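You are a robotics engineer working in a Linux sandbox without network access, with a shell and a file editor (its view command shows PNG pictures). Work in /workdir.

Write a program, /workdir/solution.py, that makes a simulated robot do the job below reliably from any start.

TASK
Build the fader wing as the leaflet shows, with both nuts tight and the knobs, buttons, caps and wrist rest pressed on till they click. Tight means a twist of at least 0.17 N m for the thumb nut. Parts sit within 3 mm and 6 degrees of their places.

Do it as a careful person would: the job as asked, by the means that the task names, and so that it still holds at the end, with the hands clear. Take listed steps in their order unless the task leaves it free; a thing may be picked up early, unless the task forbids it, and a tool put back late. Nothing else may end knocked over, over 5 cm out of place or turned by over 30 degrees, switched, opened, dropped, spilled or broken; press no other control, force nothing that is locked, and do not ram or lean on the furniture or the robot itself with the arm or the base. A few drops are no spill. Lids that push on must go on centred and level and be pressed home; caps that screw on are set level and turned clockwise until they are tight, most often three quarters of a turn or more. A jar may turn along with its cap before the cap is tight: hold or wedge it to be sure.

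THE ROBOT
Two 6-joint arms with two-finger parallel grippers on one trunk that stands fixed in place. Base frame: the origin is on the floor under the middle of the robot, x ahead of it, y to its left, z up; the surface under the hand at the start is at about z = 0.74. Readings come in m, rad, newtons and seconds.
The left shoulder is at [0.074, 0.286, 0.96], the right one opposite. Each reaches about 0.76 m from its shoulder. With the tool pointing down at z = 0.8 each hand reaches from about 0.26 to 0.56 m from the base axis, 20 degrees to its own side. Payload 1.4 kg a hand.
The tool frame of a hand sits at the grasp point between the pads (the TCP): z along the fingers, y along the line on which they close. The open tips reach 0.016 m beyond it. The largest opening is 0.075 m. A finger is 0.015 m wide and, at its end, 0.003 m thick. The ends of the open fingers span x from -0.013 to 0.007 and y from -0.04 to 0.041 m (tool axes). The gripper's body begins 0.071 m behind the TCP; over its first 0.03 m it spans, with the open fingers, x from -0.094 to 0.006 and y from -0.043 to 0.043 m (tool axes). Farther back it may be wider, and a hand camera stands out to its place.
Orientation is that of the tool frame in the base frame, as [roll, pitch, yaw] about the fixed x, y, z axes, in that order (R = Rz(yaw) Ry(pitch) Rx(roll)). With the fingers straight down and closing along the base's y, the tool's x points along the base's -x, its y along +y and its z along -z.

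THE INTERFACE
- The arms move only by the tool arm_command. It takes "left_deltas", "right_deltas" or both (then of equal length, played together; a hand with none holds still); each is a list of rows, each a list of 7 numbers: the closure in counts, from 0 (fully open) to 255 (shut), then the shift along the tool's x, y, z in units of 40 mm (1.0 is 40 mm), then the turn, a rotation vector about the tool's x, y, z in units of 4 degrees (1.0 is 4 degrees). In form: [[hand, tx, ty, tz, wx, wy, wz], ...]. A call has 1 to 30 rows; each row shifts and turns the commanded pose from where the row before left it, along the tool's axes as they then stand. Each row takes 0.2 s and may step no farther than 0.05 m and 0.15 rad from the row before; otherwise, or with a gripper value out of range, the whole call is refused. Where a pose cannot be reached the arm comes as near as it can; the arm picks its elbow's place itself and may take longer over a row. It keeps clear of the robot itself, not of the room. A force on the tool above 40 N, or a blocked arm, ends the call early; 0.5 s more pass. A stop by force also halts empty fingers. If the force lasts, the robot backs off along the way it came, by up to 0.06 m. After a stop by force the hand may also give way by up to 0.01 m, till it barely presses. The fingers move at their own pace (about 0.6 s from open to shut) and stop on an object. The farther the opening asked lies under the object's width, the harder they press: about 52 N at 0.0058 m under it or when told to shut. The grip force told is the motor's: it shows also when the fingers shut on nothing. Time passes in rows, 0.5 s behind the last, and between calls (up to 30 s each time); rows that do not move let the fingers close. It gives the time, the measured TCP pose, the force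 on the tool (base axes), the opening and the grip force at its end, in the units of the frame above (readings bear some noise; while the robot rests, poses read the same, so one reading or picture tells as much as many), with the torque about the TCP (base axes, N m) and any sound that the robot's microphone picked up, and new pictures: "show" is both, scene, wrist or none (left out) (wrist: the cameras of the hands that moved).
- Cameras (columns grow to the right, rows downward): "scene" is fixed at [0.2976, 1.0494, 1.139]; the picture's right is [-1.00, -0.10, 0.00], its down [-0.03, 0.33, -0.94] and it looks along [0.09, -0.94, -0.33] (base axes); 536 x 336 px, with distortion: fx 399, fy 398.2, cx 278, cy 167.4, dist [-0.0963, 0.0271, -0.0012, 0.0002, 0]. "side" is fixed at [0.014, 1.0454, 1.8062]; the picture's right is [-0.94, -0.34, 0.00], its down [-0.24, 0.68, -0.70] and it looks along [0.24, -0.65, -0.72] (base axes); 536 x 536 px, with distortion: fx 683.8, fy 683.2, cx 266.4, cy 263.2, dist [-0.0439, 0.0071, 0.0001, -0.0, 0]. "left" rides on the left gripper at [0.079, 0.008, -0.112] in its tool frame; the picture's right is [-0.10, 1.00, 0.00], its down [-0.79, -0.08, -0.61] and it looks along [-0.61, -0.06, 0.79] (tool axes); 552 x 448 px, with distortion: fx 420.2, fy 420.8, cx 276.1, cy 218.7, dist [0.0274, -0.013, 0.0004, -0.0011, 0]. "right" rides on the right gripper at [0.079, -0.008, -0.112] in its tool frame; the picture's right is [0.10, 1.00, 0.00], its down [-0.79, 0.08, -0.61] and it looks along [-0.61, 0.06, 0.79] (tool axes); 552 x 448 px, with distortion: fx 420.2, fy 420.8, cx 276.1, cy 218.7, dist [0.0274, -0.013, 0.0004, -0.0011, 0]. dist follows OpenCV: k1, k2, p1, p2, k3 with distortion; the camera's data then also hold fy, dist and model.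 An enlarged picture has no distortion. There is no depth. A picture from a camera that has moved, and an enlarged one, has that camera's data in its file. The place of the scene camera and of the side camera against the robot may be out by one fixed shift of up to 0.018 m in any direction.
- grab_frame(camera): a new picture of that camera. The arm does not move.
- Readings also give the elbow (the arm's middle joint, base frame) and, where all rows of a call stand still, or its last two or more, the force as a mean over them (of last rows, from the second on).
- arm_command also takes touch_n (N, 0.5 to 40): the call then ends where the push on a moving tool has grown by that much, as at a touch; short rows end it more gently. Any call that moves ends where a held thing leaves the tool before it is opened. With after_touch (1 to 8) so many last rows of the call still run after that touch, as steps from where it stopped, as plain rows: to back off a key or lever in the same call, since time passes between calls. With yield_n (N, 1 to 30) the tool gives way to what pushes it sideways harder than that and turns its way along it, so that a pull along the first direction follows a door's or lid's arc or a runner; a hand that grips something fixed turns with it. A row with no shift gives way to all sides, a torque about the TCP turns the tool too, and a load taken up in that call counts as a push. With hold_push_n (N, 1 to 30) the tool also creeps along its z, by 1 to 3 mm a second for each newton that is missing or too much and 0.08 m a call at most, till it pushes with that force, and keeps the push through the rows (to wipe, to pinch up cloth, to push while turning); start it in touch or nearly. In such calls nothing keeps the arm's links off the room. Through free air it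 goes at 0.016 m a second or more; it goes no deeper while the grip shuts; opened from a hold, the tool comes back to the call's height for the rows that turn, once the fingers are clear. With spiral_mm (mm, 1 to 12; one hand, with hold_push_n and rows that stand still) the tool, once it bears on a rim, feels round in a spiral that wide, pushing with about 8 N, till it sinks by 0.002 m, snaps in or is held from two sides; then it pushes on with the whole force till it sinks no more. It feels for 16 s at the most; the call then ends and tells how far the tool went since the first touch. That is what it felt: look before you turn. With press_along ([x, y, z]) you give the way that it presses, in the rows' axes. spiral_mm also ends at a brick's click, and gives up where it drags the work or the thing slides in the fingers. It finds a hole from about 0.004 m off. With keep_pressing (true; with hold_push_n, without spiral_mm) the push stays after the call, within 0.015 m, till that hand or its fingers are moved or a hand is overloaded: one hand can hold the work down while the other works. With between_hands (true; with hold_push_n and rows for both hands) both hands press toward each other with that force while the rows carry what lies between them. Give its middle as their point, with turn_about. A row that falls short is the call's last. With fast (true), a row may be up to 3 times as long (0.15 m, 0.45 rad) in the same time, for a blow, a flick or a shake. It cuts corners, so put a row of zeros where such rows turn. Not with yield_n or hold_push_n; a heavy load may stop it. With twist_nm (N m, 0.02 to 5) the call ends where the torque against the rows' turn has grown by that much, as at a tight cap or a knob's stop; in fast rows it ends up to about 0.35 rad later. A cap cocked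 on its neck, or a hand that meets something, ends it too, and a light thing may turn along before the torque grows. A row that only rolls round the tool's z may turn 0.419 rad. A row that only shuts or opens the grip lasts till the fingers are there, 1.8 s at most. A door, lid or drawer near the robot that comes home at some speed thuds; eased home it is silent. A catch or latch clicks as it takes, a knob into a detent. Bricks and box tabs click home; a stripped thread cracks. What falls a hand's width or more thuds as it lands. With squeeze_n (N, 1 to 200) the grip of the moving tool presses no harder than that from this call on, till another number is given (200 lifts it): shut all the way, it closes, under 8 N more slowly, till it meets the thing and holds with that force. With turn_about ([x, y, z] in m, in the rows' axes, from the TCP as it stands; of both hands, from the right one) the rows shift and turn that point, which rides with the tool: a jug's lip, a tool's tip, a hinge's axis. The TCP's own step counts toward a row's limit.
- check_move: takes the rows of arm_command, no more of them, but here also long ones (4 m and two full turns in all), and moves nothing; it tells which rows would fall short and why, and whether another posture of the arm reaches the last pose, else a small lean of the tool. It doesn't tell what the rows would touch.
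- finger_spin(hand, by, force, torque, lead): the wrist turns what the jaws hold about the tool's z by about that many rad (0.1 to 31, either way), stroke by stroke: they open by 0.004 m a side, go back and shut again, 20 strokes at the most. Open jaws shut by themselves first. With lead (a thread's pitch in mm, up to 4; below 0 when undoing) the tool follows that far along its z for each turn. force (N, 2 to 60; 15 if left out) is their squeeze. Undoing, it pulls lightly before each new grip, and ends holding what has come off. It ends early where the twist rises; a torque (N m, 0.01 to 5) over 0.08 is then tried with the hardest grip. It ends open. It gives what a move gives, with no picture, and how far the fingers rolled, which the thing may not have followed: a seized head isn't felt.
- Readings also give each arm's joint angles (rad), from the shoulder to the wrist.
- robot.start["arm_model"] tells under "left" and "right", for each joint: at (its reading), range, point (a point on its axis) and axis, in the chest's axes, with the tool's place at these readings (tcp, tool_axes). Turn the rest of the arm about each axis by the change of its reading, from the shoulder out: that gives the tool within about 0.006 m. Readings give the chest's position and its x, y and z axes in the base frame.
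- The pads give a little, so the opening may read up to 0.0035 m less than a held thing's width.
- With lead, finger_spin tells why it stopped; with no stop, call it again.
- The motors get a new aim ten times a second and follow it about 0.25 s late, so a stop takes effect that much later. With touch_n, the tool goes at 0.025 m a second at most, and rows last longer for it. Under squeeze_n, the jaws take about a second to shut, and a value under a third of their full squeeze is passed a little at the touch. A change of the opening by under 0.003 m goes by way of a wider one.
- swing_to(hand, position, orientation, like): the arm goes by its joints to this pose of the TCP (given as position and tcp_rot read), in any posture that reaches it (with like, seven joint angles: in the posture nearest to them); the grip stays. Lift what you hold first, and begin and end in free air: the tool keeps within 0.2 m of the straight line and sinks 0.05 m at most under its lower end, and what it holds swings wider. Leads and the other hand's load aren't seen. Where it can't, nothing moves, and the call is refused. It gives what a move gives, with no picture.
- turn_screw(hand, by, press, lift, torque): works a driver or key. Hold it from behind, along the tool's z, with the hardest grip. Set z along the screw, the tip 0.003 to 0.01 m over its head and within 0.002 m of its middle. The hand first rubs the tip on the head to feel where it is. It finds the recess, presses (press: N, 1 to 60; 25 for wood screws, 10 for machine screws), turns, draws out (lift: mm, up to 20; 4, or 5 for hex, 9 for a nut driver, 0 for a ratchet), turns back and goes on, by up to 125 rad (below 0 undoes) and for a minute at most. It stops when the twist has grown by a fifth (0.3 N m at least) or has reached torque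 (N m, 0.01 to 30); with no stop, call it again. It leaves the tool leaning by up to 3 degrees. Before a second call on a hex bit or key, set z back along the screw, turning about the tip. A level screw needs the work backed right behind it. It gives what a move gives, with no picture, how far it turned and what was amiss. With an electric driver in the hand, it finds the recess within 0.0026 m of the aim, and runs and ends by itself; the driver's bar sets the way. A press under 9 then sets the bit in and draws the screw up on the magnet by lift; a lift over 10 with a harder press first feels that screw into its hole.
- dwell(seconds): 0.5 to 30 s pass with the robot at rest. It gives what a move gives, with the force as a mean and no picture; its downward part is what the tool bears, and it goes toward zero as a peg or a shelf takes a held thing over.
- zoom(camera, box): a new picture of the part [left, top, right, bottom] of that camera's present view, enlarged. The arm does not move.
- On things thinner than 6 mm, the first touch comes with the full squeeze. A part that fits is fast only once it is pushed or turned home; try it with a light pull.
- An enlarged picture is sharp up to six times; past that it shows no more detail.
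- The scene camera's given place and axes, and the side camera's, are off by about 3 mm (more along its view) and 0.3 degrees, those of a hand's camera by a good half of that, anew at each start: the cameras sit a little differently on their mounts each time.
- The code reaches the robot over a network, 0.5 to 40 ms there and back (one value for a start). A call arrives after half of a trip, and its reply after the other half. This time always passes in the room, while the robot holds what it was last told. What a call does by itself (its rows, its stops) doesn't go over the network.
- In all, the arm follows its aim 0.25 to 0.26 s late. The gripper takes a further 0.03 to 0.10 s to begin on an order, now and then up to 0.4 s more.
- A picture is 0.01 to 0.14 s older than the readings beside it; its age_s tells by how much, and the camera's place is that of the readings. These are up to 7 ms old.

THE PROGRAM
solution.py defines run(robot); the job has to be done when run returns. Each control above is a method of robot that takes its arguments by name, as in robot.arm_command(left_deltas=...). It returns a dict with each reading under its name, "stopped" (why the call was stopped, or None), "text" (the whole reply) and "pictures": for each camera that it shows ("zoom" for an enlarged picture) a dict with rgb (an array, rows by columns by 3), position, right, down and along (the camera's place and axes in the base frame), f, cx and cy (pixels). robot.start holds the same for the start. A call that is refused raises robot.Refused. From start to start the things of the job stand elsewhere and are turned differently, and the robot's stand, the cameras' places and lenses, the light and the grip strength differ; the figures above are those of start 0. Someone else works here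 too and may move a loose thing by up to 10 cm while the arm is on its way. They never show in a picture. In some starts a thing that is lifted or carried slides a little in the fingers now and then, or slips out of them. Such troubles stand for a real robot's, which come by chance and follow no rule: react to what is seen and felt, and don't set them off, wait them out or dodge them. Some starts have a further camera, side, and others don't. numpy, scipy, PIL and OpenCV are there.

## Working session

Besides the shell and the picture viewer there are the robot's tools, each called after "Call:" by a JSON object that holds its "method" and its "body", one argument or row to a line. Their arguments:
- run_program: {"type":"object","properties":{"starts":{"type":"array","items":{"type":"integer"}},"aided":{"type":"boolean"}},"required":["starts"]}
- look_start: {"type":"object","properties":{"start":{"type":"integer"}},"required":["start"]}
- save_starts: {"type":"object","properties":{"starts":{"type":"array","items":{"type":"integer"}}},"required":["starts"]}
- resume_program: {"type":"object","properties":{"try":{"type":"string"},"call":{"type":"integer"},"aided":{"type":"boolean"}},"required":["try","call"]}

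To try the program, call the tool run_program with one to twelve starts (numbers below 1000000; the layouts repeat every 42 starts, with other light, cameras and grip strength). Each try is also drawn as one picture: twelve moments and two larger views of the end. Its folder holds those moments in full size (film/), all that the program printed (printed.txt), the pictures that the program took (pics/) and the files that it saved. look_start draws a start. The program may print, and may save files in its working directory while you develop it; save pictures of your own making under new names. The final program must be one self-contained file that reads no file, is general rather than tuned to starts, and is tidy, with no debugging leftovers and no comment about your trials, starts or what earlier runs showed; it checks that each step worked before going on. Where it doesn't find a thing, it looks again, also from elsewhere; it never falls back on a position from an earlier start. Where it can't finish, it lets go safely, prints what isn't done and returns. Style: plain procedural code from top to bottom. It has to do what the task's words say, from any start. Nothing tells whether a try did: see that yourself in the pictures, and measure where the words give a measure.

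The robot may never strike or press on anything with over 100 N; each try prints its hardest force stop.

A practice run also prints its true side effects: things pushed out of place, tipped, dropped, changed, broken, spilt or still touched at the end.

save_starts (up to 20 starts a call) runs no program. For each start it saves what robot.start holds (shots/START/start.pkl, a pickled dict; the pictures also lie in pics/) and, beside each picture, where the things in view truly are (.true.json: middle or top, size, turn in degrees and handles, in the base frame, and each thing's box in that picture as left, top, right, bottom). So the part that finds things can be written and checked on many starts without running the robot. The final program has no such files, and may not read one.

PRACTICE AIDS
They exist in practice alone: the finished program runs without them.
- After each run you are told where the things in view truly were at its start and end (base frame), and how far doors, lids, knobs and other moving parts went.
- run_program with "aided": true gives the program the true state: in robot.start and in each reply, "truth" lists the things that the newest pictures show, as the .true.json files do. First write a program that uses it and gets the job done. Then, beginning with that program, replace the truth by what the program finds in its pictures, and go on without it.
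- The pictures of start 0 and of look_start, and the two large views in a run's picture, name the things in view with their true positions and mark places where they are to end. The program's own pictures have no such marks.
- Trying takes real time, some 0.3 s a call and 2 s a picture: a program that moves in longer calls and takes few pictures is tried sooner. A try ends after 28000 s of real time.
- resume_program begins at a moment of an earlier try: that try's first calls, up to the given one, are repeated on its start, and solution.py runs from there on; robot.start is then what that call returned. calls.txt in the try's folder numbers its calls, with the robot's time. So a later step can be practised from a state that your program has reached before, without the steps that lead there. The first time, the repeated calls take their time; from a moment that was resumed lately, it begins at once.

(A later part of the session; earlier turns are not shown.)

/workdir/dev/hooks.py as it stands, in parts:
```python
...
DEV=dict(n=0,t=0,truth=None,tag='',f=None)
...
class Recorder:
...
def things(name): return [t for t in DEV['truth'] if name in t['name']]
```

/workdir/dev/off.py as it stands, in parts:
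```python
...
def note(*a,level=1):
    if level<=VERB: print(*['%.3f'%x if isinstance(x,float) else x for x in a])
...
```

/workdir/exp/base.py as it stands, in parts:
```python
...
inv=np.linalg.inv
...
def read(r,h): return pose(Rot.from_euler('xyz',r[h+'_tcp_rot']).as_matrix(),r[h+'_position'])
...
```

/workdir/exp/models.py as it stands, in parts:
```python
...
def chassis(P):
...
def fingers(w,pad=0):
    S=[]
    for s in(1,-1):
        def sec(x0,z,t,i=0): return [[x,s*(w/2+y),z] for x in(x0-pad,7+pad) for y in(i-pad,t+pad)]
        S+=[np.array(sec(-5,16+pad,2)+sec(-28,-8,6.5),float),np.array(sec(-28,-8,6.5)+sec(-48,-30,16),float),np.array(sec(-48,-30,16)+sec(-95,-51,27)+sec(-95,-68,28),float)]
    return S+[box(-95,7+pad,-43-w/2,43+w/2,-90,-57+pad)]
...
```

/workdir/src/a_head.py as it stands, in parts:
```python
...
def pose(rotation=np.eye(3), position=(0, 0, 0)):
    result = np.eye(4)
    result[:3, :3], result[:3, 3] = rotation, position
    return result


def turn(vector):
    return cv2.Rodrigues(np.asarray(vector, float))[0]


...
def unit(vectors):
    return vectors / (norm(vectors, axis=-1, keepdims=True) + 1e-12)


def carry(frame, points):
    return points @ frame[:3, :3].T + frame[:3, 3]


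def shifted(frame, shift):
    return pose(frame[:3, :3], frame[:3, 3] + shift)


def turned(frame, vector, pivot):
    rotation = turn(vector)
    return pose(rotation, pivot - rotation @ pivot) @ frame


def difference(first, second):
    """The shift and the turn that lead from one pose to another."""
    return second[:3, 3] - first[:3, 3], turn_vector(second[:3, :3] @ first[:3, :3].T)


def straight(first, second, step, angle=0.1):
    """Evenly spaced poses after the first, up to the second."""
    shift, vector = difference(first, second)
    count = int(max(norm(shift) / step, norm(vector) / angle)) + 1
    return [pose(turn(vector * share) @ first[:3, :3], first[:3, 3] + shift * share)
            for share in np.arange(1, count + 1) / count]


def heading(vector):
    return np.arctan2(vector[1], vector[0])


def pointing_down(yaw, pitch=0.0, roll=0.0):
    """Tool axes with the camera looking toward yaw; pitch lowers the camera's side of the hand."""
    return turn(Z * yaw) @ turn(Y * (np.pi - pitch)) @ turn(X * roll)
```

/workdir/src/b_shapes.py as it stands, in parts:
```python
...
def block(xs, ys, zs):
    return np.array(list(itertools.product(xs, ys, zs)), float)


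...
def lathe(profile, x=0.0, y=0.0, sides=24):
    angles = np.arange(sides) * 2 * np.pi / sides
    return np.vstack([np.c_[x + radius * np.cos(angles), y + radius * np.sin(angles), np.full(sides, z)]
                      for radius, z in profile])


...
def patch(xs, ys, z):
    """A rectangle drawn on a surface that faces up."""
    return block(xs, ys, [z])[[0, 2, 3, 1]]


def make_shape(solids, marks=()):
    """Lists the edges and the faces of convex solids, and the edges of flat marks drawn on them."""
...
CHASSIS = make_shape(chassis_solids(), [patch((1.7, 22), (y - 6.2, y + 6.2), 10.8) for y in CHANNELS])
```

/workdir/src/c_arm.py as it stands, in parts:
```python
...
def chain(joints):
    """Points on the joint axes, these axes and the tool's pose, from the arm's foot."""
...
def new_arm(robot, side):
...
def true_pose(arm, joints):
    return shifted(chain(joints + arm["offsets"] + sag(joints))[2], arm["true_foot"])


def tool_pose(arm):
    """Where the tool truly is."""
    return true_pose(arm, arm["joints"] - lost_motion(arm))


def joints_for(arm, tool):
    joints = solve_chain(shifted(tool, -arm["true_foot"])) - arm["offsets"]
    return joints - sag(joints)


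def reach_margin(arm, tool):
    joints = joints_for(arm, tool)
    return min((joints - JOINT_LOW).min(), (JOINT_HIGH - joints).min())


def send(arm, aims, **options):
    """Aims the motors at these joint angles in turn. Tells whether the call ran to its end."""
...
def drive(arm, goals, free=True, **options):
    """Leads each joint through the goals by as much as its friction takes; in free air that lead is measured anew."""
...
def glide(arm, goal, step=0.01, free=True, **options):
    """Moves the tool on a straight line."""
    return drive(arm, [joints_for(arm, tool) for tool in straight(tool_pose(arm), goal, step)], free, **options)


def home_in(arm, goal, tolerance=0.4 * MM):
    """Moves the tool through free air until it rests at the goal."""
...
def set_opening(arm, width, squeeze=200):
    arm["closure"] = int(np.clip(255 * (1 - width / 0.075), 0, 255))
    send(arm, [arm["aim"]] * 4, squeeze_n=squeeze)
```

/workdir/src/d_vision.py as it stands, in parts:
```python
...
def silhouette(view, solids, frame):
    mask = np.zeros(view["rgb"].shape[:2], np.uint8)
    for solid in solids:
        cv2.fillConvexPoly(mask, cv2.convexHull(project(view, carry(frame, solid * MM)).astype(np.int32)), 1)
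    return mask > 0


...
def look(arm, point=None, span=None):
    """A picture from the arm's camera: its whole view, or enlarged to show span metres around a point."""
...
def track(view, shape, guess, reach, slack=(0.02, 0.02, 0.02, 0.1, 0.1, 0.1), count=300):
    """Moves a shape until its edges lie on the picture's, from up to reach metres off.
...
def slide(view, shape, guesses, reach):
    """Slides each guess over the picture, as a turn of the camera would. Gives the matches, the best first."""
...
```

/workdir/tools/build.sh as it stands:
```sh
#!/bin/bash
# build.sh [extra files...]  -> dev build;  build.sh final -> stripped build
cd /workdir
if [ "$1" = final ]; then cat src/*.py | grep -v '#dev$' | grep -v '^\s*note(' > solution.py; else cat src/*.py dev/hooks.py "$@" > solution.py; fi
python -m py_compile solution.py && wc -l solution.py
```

View /workdir/view/a.png

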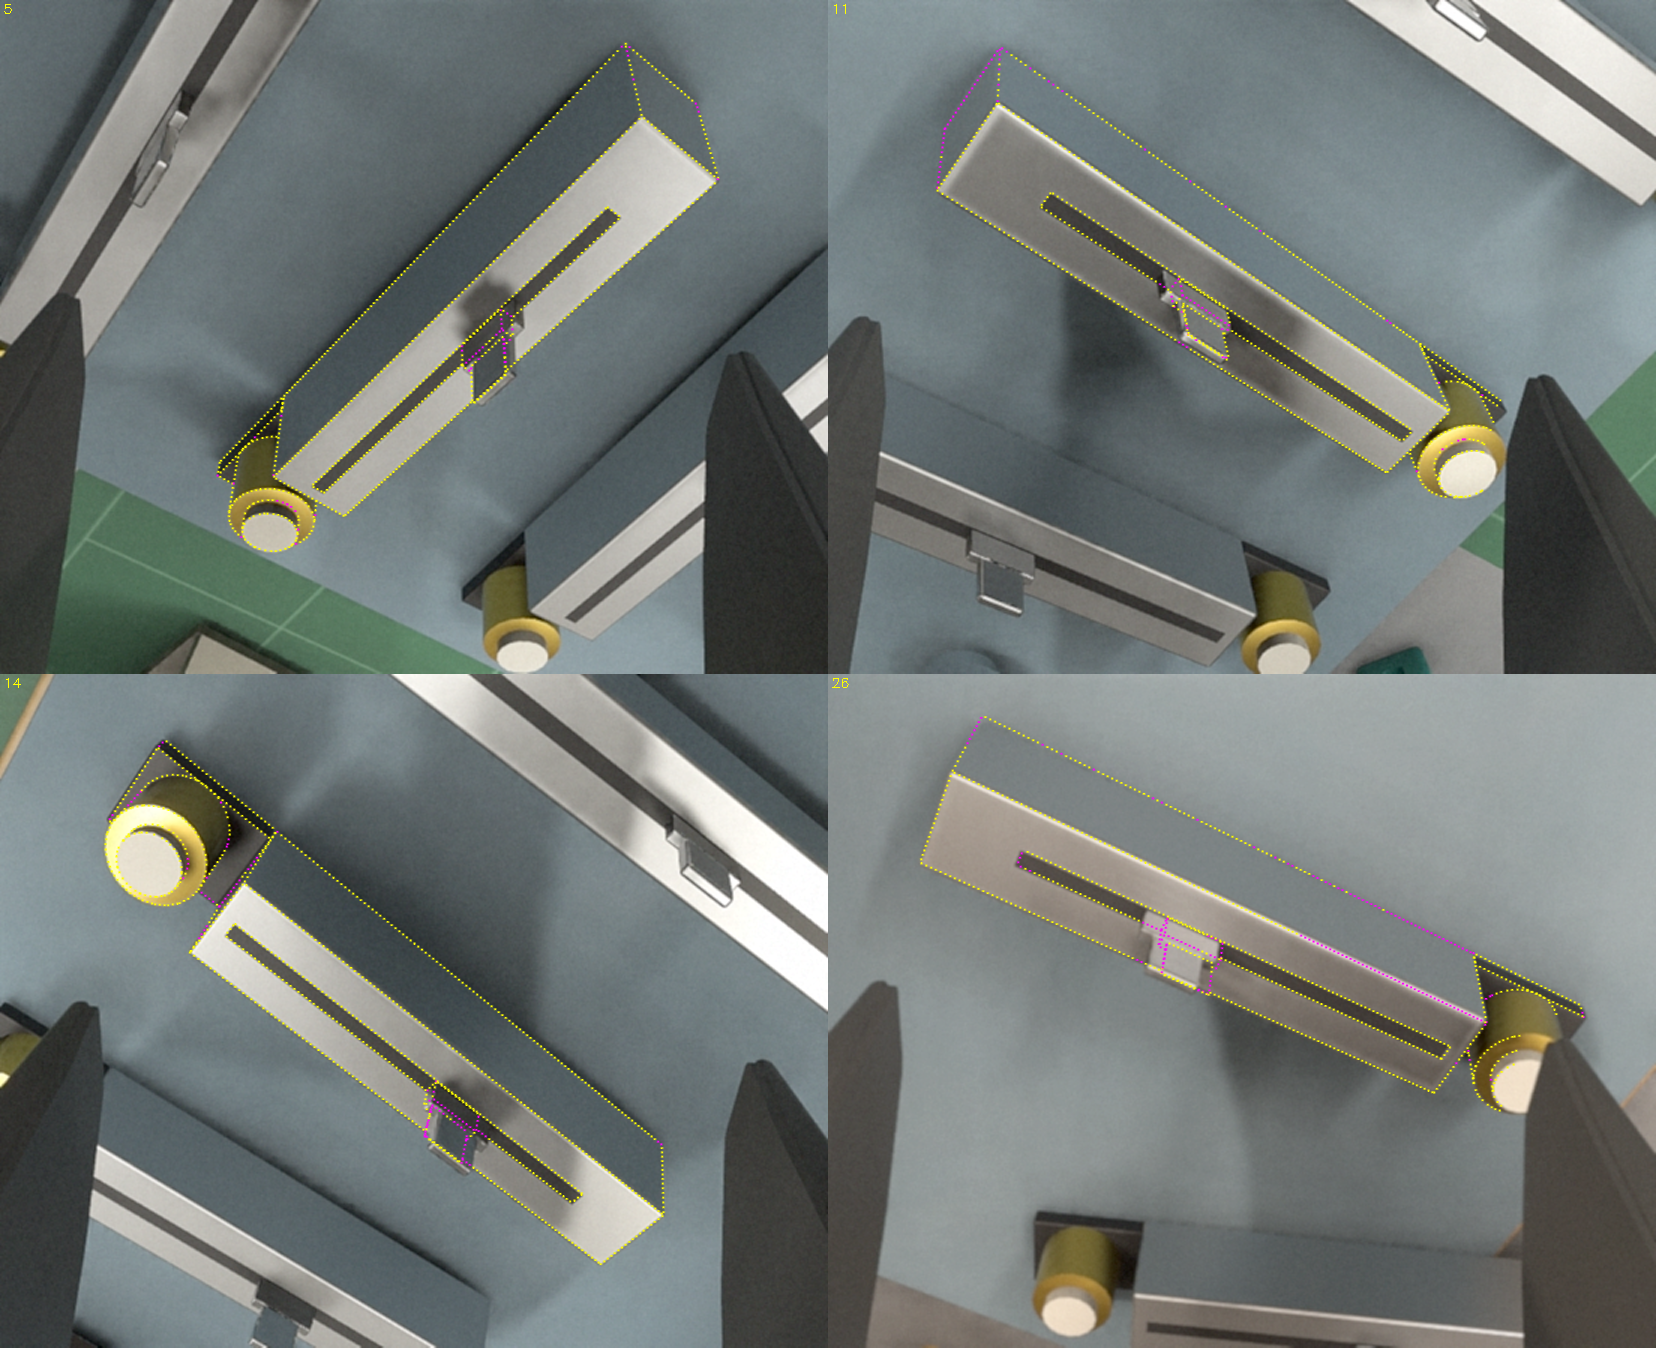

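```bash
cd /workdir && python - <<'EOF'
s=open('src/b_shapes.py').read().rstrip()+'''
FADER = make_shape([block((-55, 33.1), (-7.7, 7.7), (0, 21.5)), block((33.1, 55), (-7.7, 7.7), (0, 3.8)),
                    lathe([(7.8, 3.8), (7.8, 17.7)], 45.6), lathe([(5, 17.7), (5, 21.2)], 45.6),
                    block((-20.2, -10.2), (-1.2, 1.2), (21.5, 26.8)), block((-18.7, -11.7), (-1, 1), (26.8, 36.8))],
                   [patch((-42.1, 30.5), (-1.33, 1.33), 21.6)])


'''
open('src/b_shapes.py','w').write(s)
EOF
cat > src/e_moves.py <<'EOF'
# ---------------------------------------------------------------- moving about

def travel(arm, goal, height):
    """Brings the tool to a pose by way of the given height."""
    start = tool_pose(arm)
    above = [shifted(tool, Z * max(height - tool[2, 3], 0)) for tool in (start, goal)]
    first, last = (joints_for(arm, tool) for tool in above)
    count = int(norm((last - first) * [1, 1, 1, 0.8, 0.8, 0.6]) / 0.07) + 1
    poses = straight(start, above[0], 0.02)
    for share in np.arange(1, count + 1) / count:
        tool = true_pose(arm, first + (last - first) * share)
        tool[2, 3] = above[0][2, 3] + (above[1][2, 3] - above[0][2, 3]) * share
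        poses.append(tool)
    poses += straight(above[1], goal, 0.015)
    return drive(arm, [joints_for(arm, tool) for tool in poses], free=False)


def viewpoint(arm, point, axes, distance):
    """The tool pose from which the camera sees a point clear of the fingers."""
    return pose(axes, point - axes @ carry(arm["mount"], unit(np.array([0, -0.19, 1])) * distance))


def leaning(arm, point, yaw, outward, sideways=0.0):
    """Tool axes for work at a point, told in degrees from the way in which the arm reaches for it."""
    return (turn(Z * heading(point - arm["foot"])) @ turn(-Y * outward * DEGREE) @ turn(X * sideways * DEGREE)
            @ pointing_down(yaw * DEGREE))


def push_lead(arm, force, point):
    """The lead of the motors with which the arm exerts this force at this point."""
    points, axes, _ = chain(arm["joints"] + arm["offsets"])
    return np.cross(axes, point - arm["true_foot"] - points) @ force / STIFFNESS


# ---------------------------------------------------------------- learning an arm's errors

SIGHTING_POSTURES = ((0, 15, 0, 0.38), (55, 25, 15, 0.33), (100, 5, -12, 0.24), (35, -8, -20, 0.23),
                     (0, 35, 0, 0.27), (-35, 0, 20, 0.25), (-100, 25, 12, 0.28), (-70, 10, -15, 0.36),
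                     (0, 0, 0, 0.21))


def fit_arm(arm, chassis):
    """Finds the joint offsets, foot and camera mount that explain the arm's sightings of the chassis."""
    spread = np.repeat([0.05, 0.01, 0.002, 0.002, 0.004], [6, 2, 1, 3, 3])

    def misfit(scaled):
        values = scaled * spread
        arm["offsets"], arm["true_foot"] = values[:6], arm["foot"] + values[6:9]
        arm["mount"] = arm["read_mount"] @ pose(turn(values[12:]), values[9:12])
        gaps = [difference(chassis, true_pose(arm, joints) @ arm["mount"] @ seen) for joints, seen in arm["sightings"]]
        return np.r_[scaled, (np.array(gaps) / [[0.7 * MM], [0.003]]).ravel()]

    result = misfit(least_squares(misfit, np.zeros(15), method="lm", xtol=1e-3).x)
    note("fit_arm", arm["side"], len(arm["sightings"]), arm["offsets"] * 1000, (arm["true_foot"] - arm["foot"]) * 1000, (result[9:15] * spread[9:]) * 1000, float(result[15:].std()), level=2)


def calibrate(arm, chassis):
    middle = carry(chassis, Z * 25 * MM)
    for yaw, outward, sideways, distance in SIGHTING_POSTURES:
        choices = [viewpoint(arm, middle, leaning(arm, middle, yaw, outward + more, sideways), distance + farther)
                   for farther in (0, 0.05, 0.1) for more in (0, 10, -10, 20)]
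        choices = [tool for tool in choices if reach_margin(arm, tool) > 0.05 and in_open_air(tool, chassis)]
        if not choices:
            continue
        travel(arm, choices[0], chassis[2, 3] + 0.12)
        view = look(arm)
        doubt = 0.06 if len(arm["sightings"]) < 3 else 0.02
        eye = view["camera"][:3, 3]
        guesses = [turned(chassis, unit(middle - eye) * roll, eye) for roll in np.linspace(-2, 2, 9) * doubt]
        found, score = max((track(view, CHASSIS, guess, 0.008) for guess in slide(view, CHASSIS, guesses, doubt)[:2]),
                           key=lambda fit: fit[1])
        found, score = track(view, CHASSIS, found, 0.002, count=1000)
        note("sighting", float(score), np.r_[difference(chassis, found)] * 1000, level=2)
        if score > 0.68:
            arm["sightings"].append((view["joints"], inv(view["camera"]) @ found))
            fit_arm(arm, chassis)


def in_open_air(tool, chassis):
    points = carry(tool, np.array([[0, 40, 16], [0, -40, 16], [-95, 60, -60], [-95, -60, -60], [100, 0, -115]]) * MM)
    return points[:, 2].min() > chassis[2, 3] + 0.08 and 0.17 < points[:, 0].min() and points[:, 0].max() < chassis[0, 3] + 0.19


EOF
cat > dev/x1.py <<'EOF'
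def setup(robot,sides=('left',)):
    robot=Recorder(robot); arms={s:new_arm(robot,s) for s in('left','right')}
    C=pose(position=[*things('chassis')[0]['centre'][:2],.749])
    travel(arms['right'],pose(pointing_down(0),(.28,-.33,.95)),.95)
    DEV['tag']='cal'; calibrate(arms['left'],C)
    return robot,arms,C
def tpose(t): return pose(turn(Z*(t['yaw']+90)*DEGREE),[*t['centre'][:2],t['foot_top_z'][0]])
def st(arm,tag,ref=None):
    r=arm['reply'];s=arm['side']
    note(tag,np.r_[difference(ref,tool_pose(arm))]*1000 if ref is not None else '','F',r[s+'_ft_force'],'M',r[s+'_moment'],'w',arm['width']*1000,r[s+'_grip_force'],'lead',(arm['aim']-arm['joints'])*1000)
def run(robot):
    robot,arms,C=setup(robot); arm=arms['left']
    # press test on the board
    set_opening(arm,0)
    for yaw in(0,90):
        T=pose(pointing_down(yaw*DEGREE),C[:3,3]+[-.03,.145,.026]) if yaw==0 else pose(pointing_down(yaw*DEGREE),C[:3,3]+[.0,.41,.026])
        travel(arm,shifted(T,Z*.02),.87); home_in(arm,T); st(arm,'at',T)
        glide(arm,shifted(T,-Z*.012),.002,free=False); st(arm,'down',T); T=tool_pose(arm); q=arm['joints']; mid=(arm['ahead']+arm['behind'])/2
        DEV['tag']='press'
        for F in(0,5,10,20,30,0):
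            send(arm,[q+mid+push_lead(arm,-Z*F,carry(T,Z*.016))+a*FRICTION*[1,1,-1,1,-1,1] for a in np.repeat([1.2,-1,.7,-.4,0,0],2)]); st(arm,'F%d'%F,T); look(arm)
        glide(arm,shifted(T,Z*.05))
    t=things('motor')[0]; P=tpose(t); G=pose(pointing_down(0),[-.005,0,.024])
    set_opening(arm,.04); note('margin',reach_margin(arm,P@G))
    travel(arm,shifted(P@G,Z*.045),.87); home_in(arm,shifted(P@G,Z*.04)); DEV['tag']='fader'
    v=look(arm,carry(P,Z*.01),.12); P2,s=track(v,FADER,P,.004,(.003,.003,.001,.01,.01,.05)); note('fader',float(s),np.r_[difference(P,P2)]*1000); P=P2
    glide(arm,shifted(P@G,Z*.004)); home_in(arm,P@G); set_opening(arm,0); st(arm,'gripped',P@G); note(arm['reply']['text'])
    H=inv(tool_pose(arm))@P
    glide(arm,shifted(P@G,Z*.04)); DEV['tag']='held'; v=look(arm); P2,s=track(v,FADER,v['tool']@H,.003); note('held',float(s),np.r_[difference(v['tool']@H,P2)]*1000); H=inv(v['tool'])@P2
    seat=pose(position=np.array([-30.6,-54,10.7])*MM)
    travel(arm,shifted(C@seat@inv(H),Z*.02),.87)
    for k in range(2):
        home_in(arm,shifted(C@seat@inv(H),Z*.008)); DEV['tag']='hover'
        v=look(arm); P2,s=track(v,FADER,v['tool']@H,.002,count=1000); H=inv(v['tool'])@P2
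        v['covered']|=silhouette(v,FADER['solids'],P2); C2,s2=track(v,CHASSIS,C,.003,count=1000); note('hover',float(s),float(s2),np.r_[difference(C,C2)]*1000,'rel',np.r_[difference(C2@seat,P2)]*1000); C=C2
    T=C@seat@inv(H)
    glide(arm,shifted(T,-Z*.001),.002,free=False); st(arm,'in',T); q=arm['joints']; mid=(arm['ahead']+arm['behind'])/2
    for F in(4,8,15,0):
        send(arm,[q+mid+push_lead(arm,-Z*F,T[:3,3])+a*FRICTION*[1,1,-1,1,-1,1] for a in np.repeat([1.2,-1,.7,-.4,0,0],2)]); st(arm,'F%d'%F,T); look(arm); note(things('motor')[0])
    set_opening(arm,.03); glide(arm,shifted(T,Z*.05)); look(arm); note(things('motor')[0])
EOF
tools/build.sh dev/x1.py && python tools/dry.py 0
```

```text
630 solution.py
start 0 calls 94 rows 1372 pics 29
```

Call:
{"method": "run_program", "body": {
  "starts": [0],
  "aided": true
}}

```text
start 0: the program ran to its end; ended at 246 s after 130 calls; force stops 1, the hardest at 40 N; side effects: wing plate is still touched; picture: runs/011_start0/film.png
truly, at the start (base frame, m): fader wing chassis middle [0.39, 0.18, 0.775], turned -90.0 degrees; face plate middle [0.425, 0.45, 0.758], turned -90.0 degrees; motor fader middle [0.475, 0.005, 0.768], turned -88.0 degrees; motor fader middle [0.465, -0.279, 0.759], turned 71.0 degrees; motor fader middle [0.579, -0.201, 0.759], turned -175.0 degrees; motor fader middle [0.474, -0.147, 0.768], turned 93.0 degrees; wrist rest middle [0.238, 0.448, 0.759], turned 88.0 degrees; fader cap middle [0.203, -0.089, 0.747], turned 30.0 degrees; mute button middle [0.377, -0.288, 0.746], turned 91.0 degrees; green knob middle [0.542, 0.066, 0.758], turned 139.0 degrees; fader cap middle [0.486, -0.195, 0.756], turned -175.0 degrees; mute button middle [0.204, 0.151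, 0.746], turned 92.0 degrees; red knob middle [0.199, -0.188, 0.749], turned 101.0 degrees; fader cap middle [0.375, -0.105, 0.756], turned -82.0 degrees; mute button middle [0.535, -0.057, 0.755], turned 6.0 degrees; blue knob middle [0.204, 0.043, 0.749], turned 126.0 degrees
truly, at the end (base frame, m): fader wing chassis middle [0.39, 0.18, 0.775], turned -90.0 degrees; face plate middle [0.455, 0.496, 0.758], turned -90.0 degrees; motor fader middle [0.475, 0.005, 0.768], turned -88.0 degrees; motor fader middle [0.465, -0.279, 0.759], turned 71.0 degrees; motor fader middle [0.579, -0.201, 0.759], turned -175.0 degrees; motor fader middle [0.474, -0.147, 0.768], turned 93.0 degrees; wrist rest middle [0.238, 0.448, 0.759], turned 88.0 degrees; fader cap middle [0.203, -0.089, 0.747], turned 30.0 degrees; mute button middle [0.377, -0.288, 0.746], turned 91.0 degrees; green knob middle [0.542, 0.066, 0.758], turned 139.0 degrees; fader cap middle [0.486, -0.195, 0.756], turned -175.0 degrees; mute button middle [0.204, 0.151, 0.746], turned 92.0 degrees; red knob middle [0.199, -0.188, 0.749], turned 101.0 degrees; fader cap middle [0.375, -0.105, 0.756], turned -82.0 degrees; mute button middle [0.535, -0.057, 0.755], turned 6.0 degrees; blue knob middle [0.204, 0.043, 0.749], turned 126.0 degrees
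```

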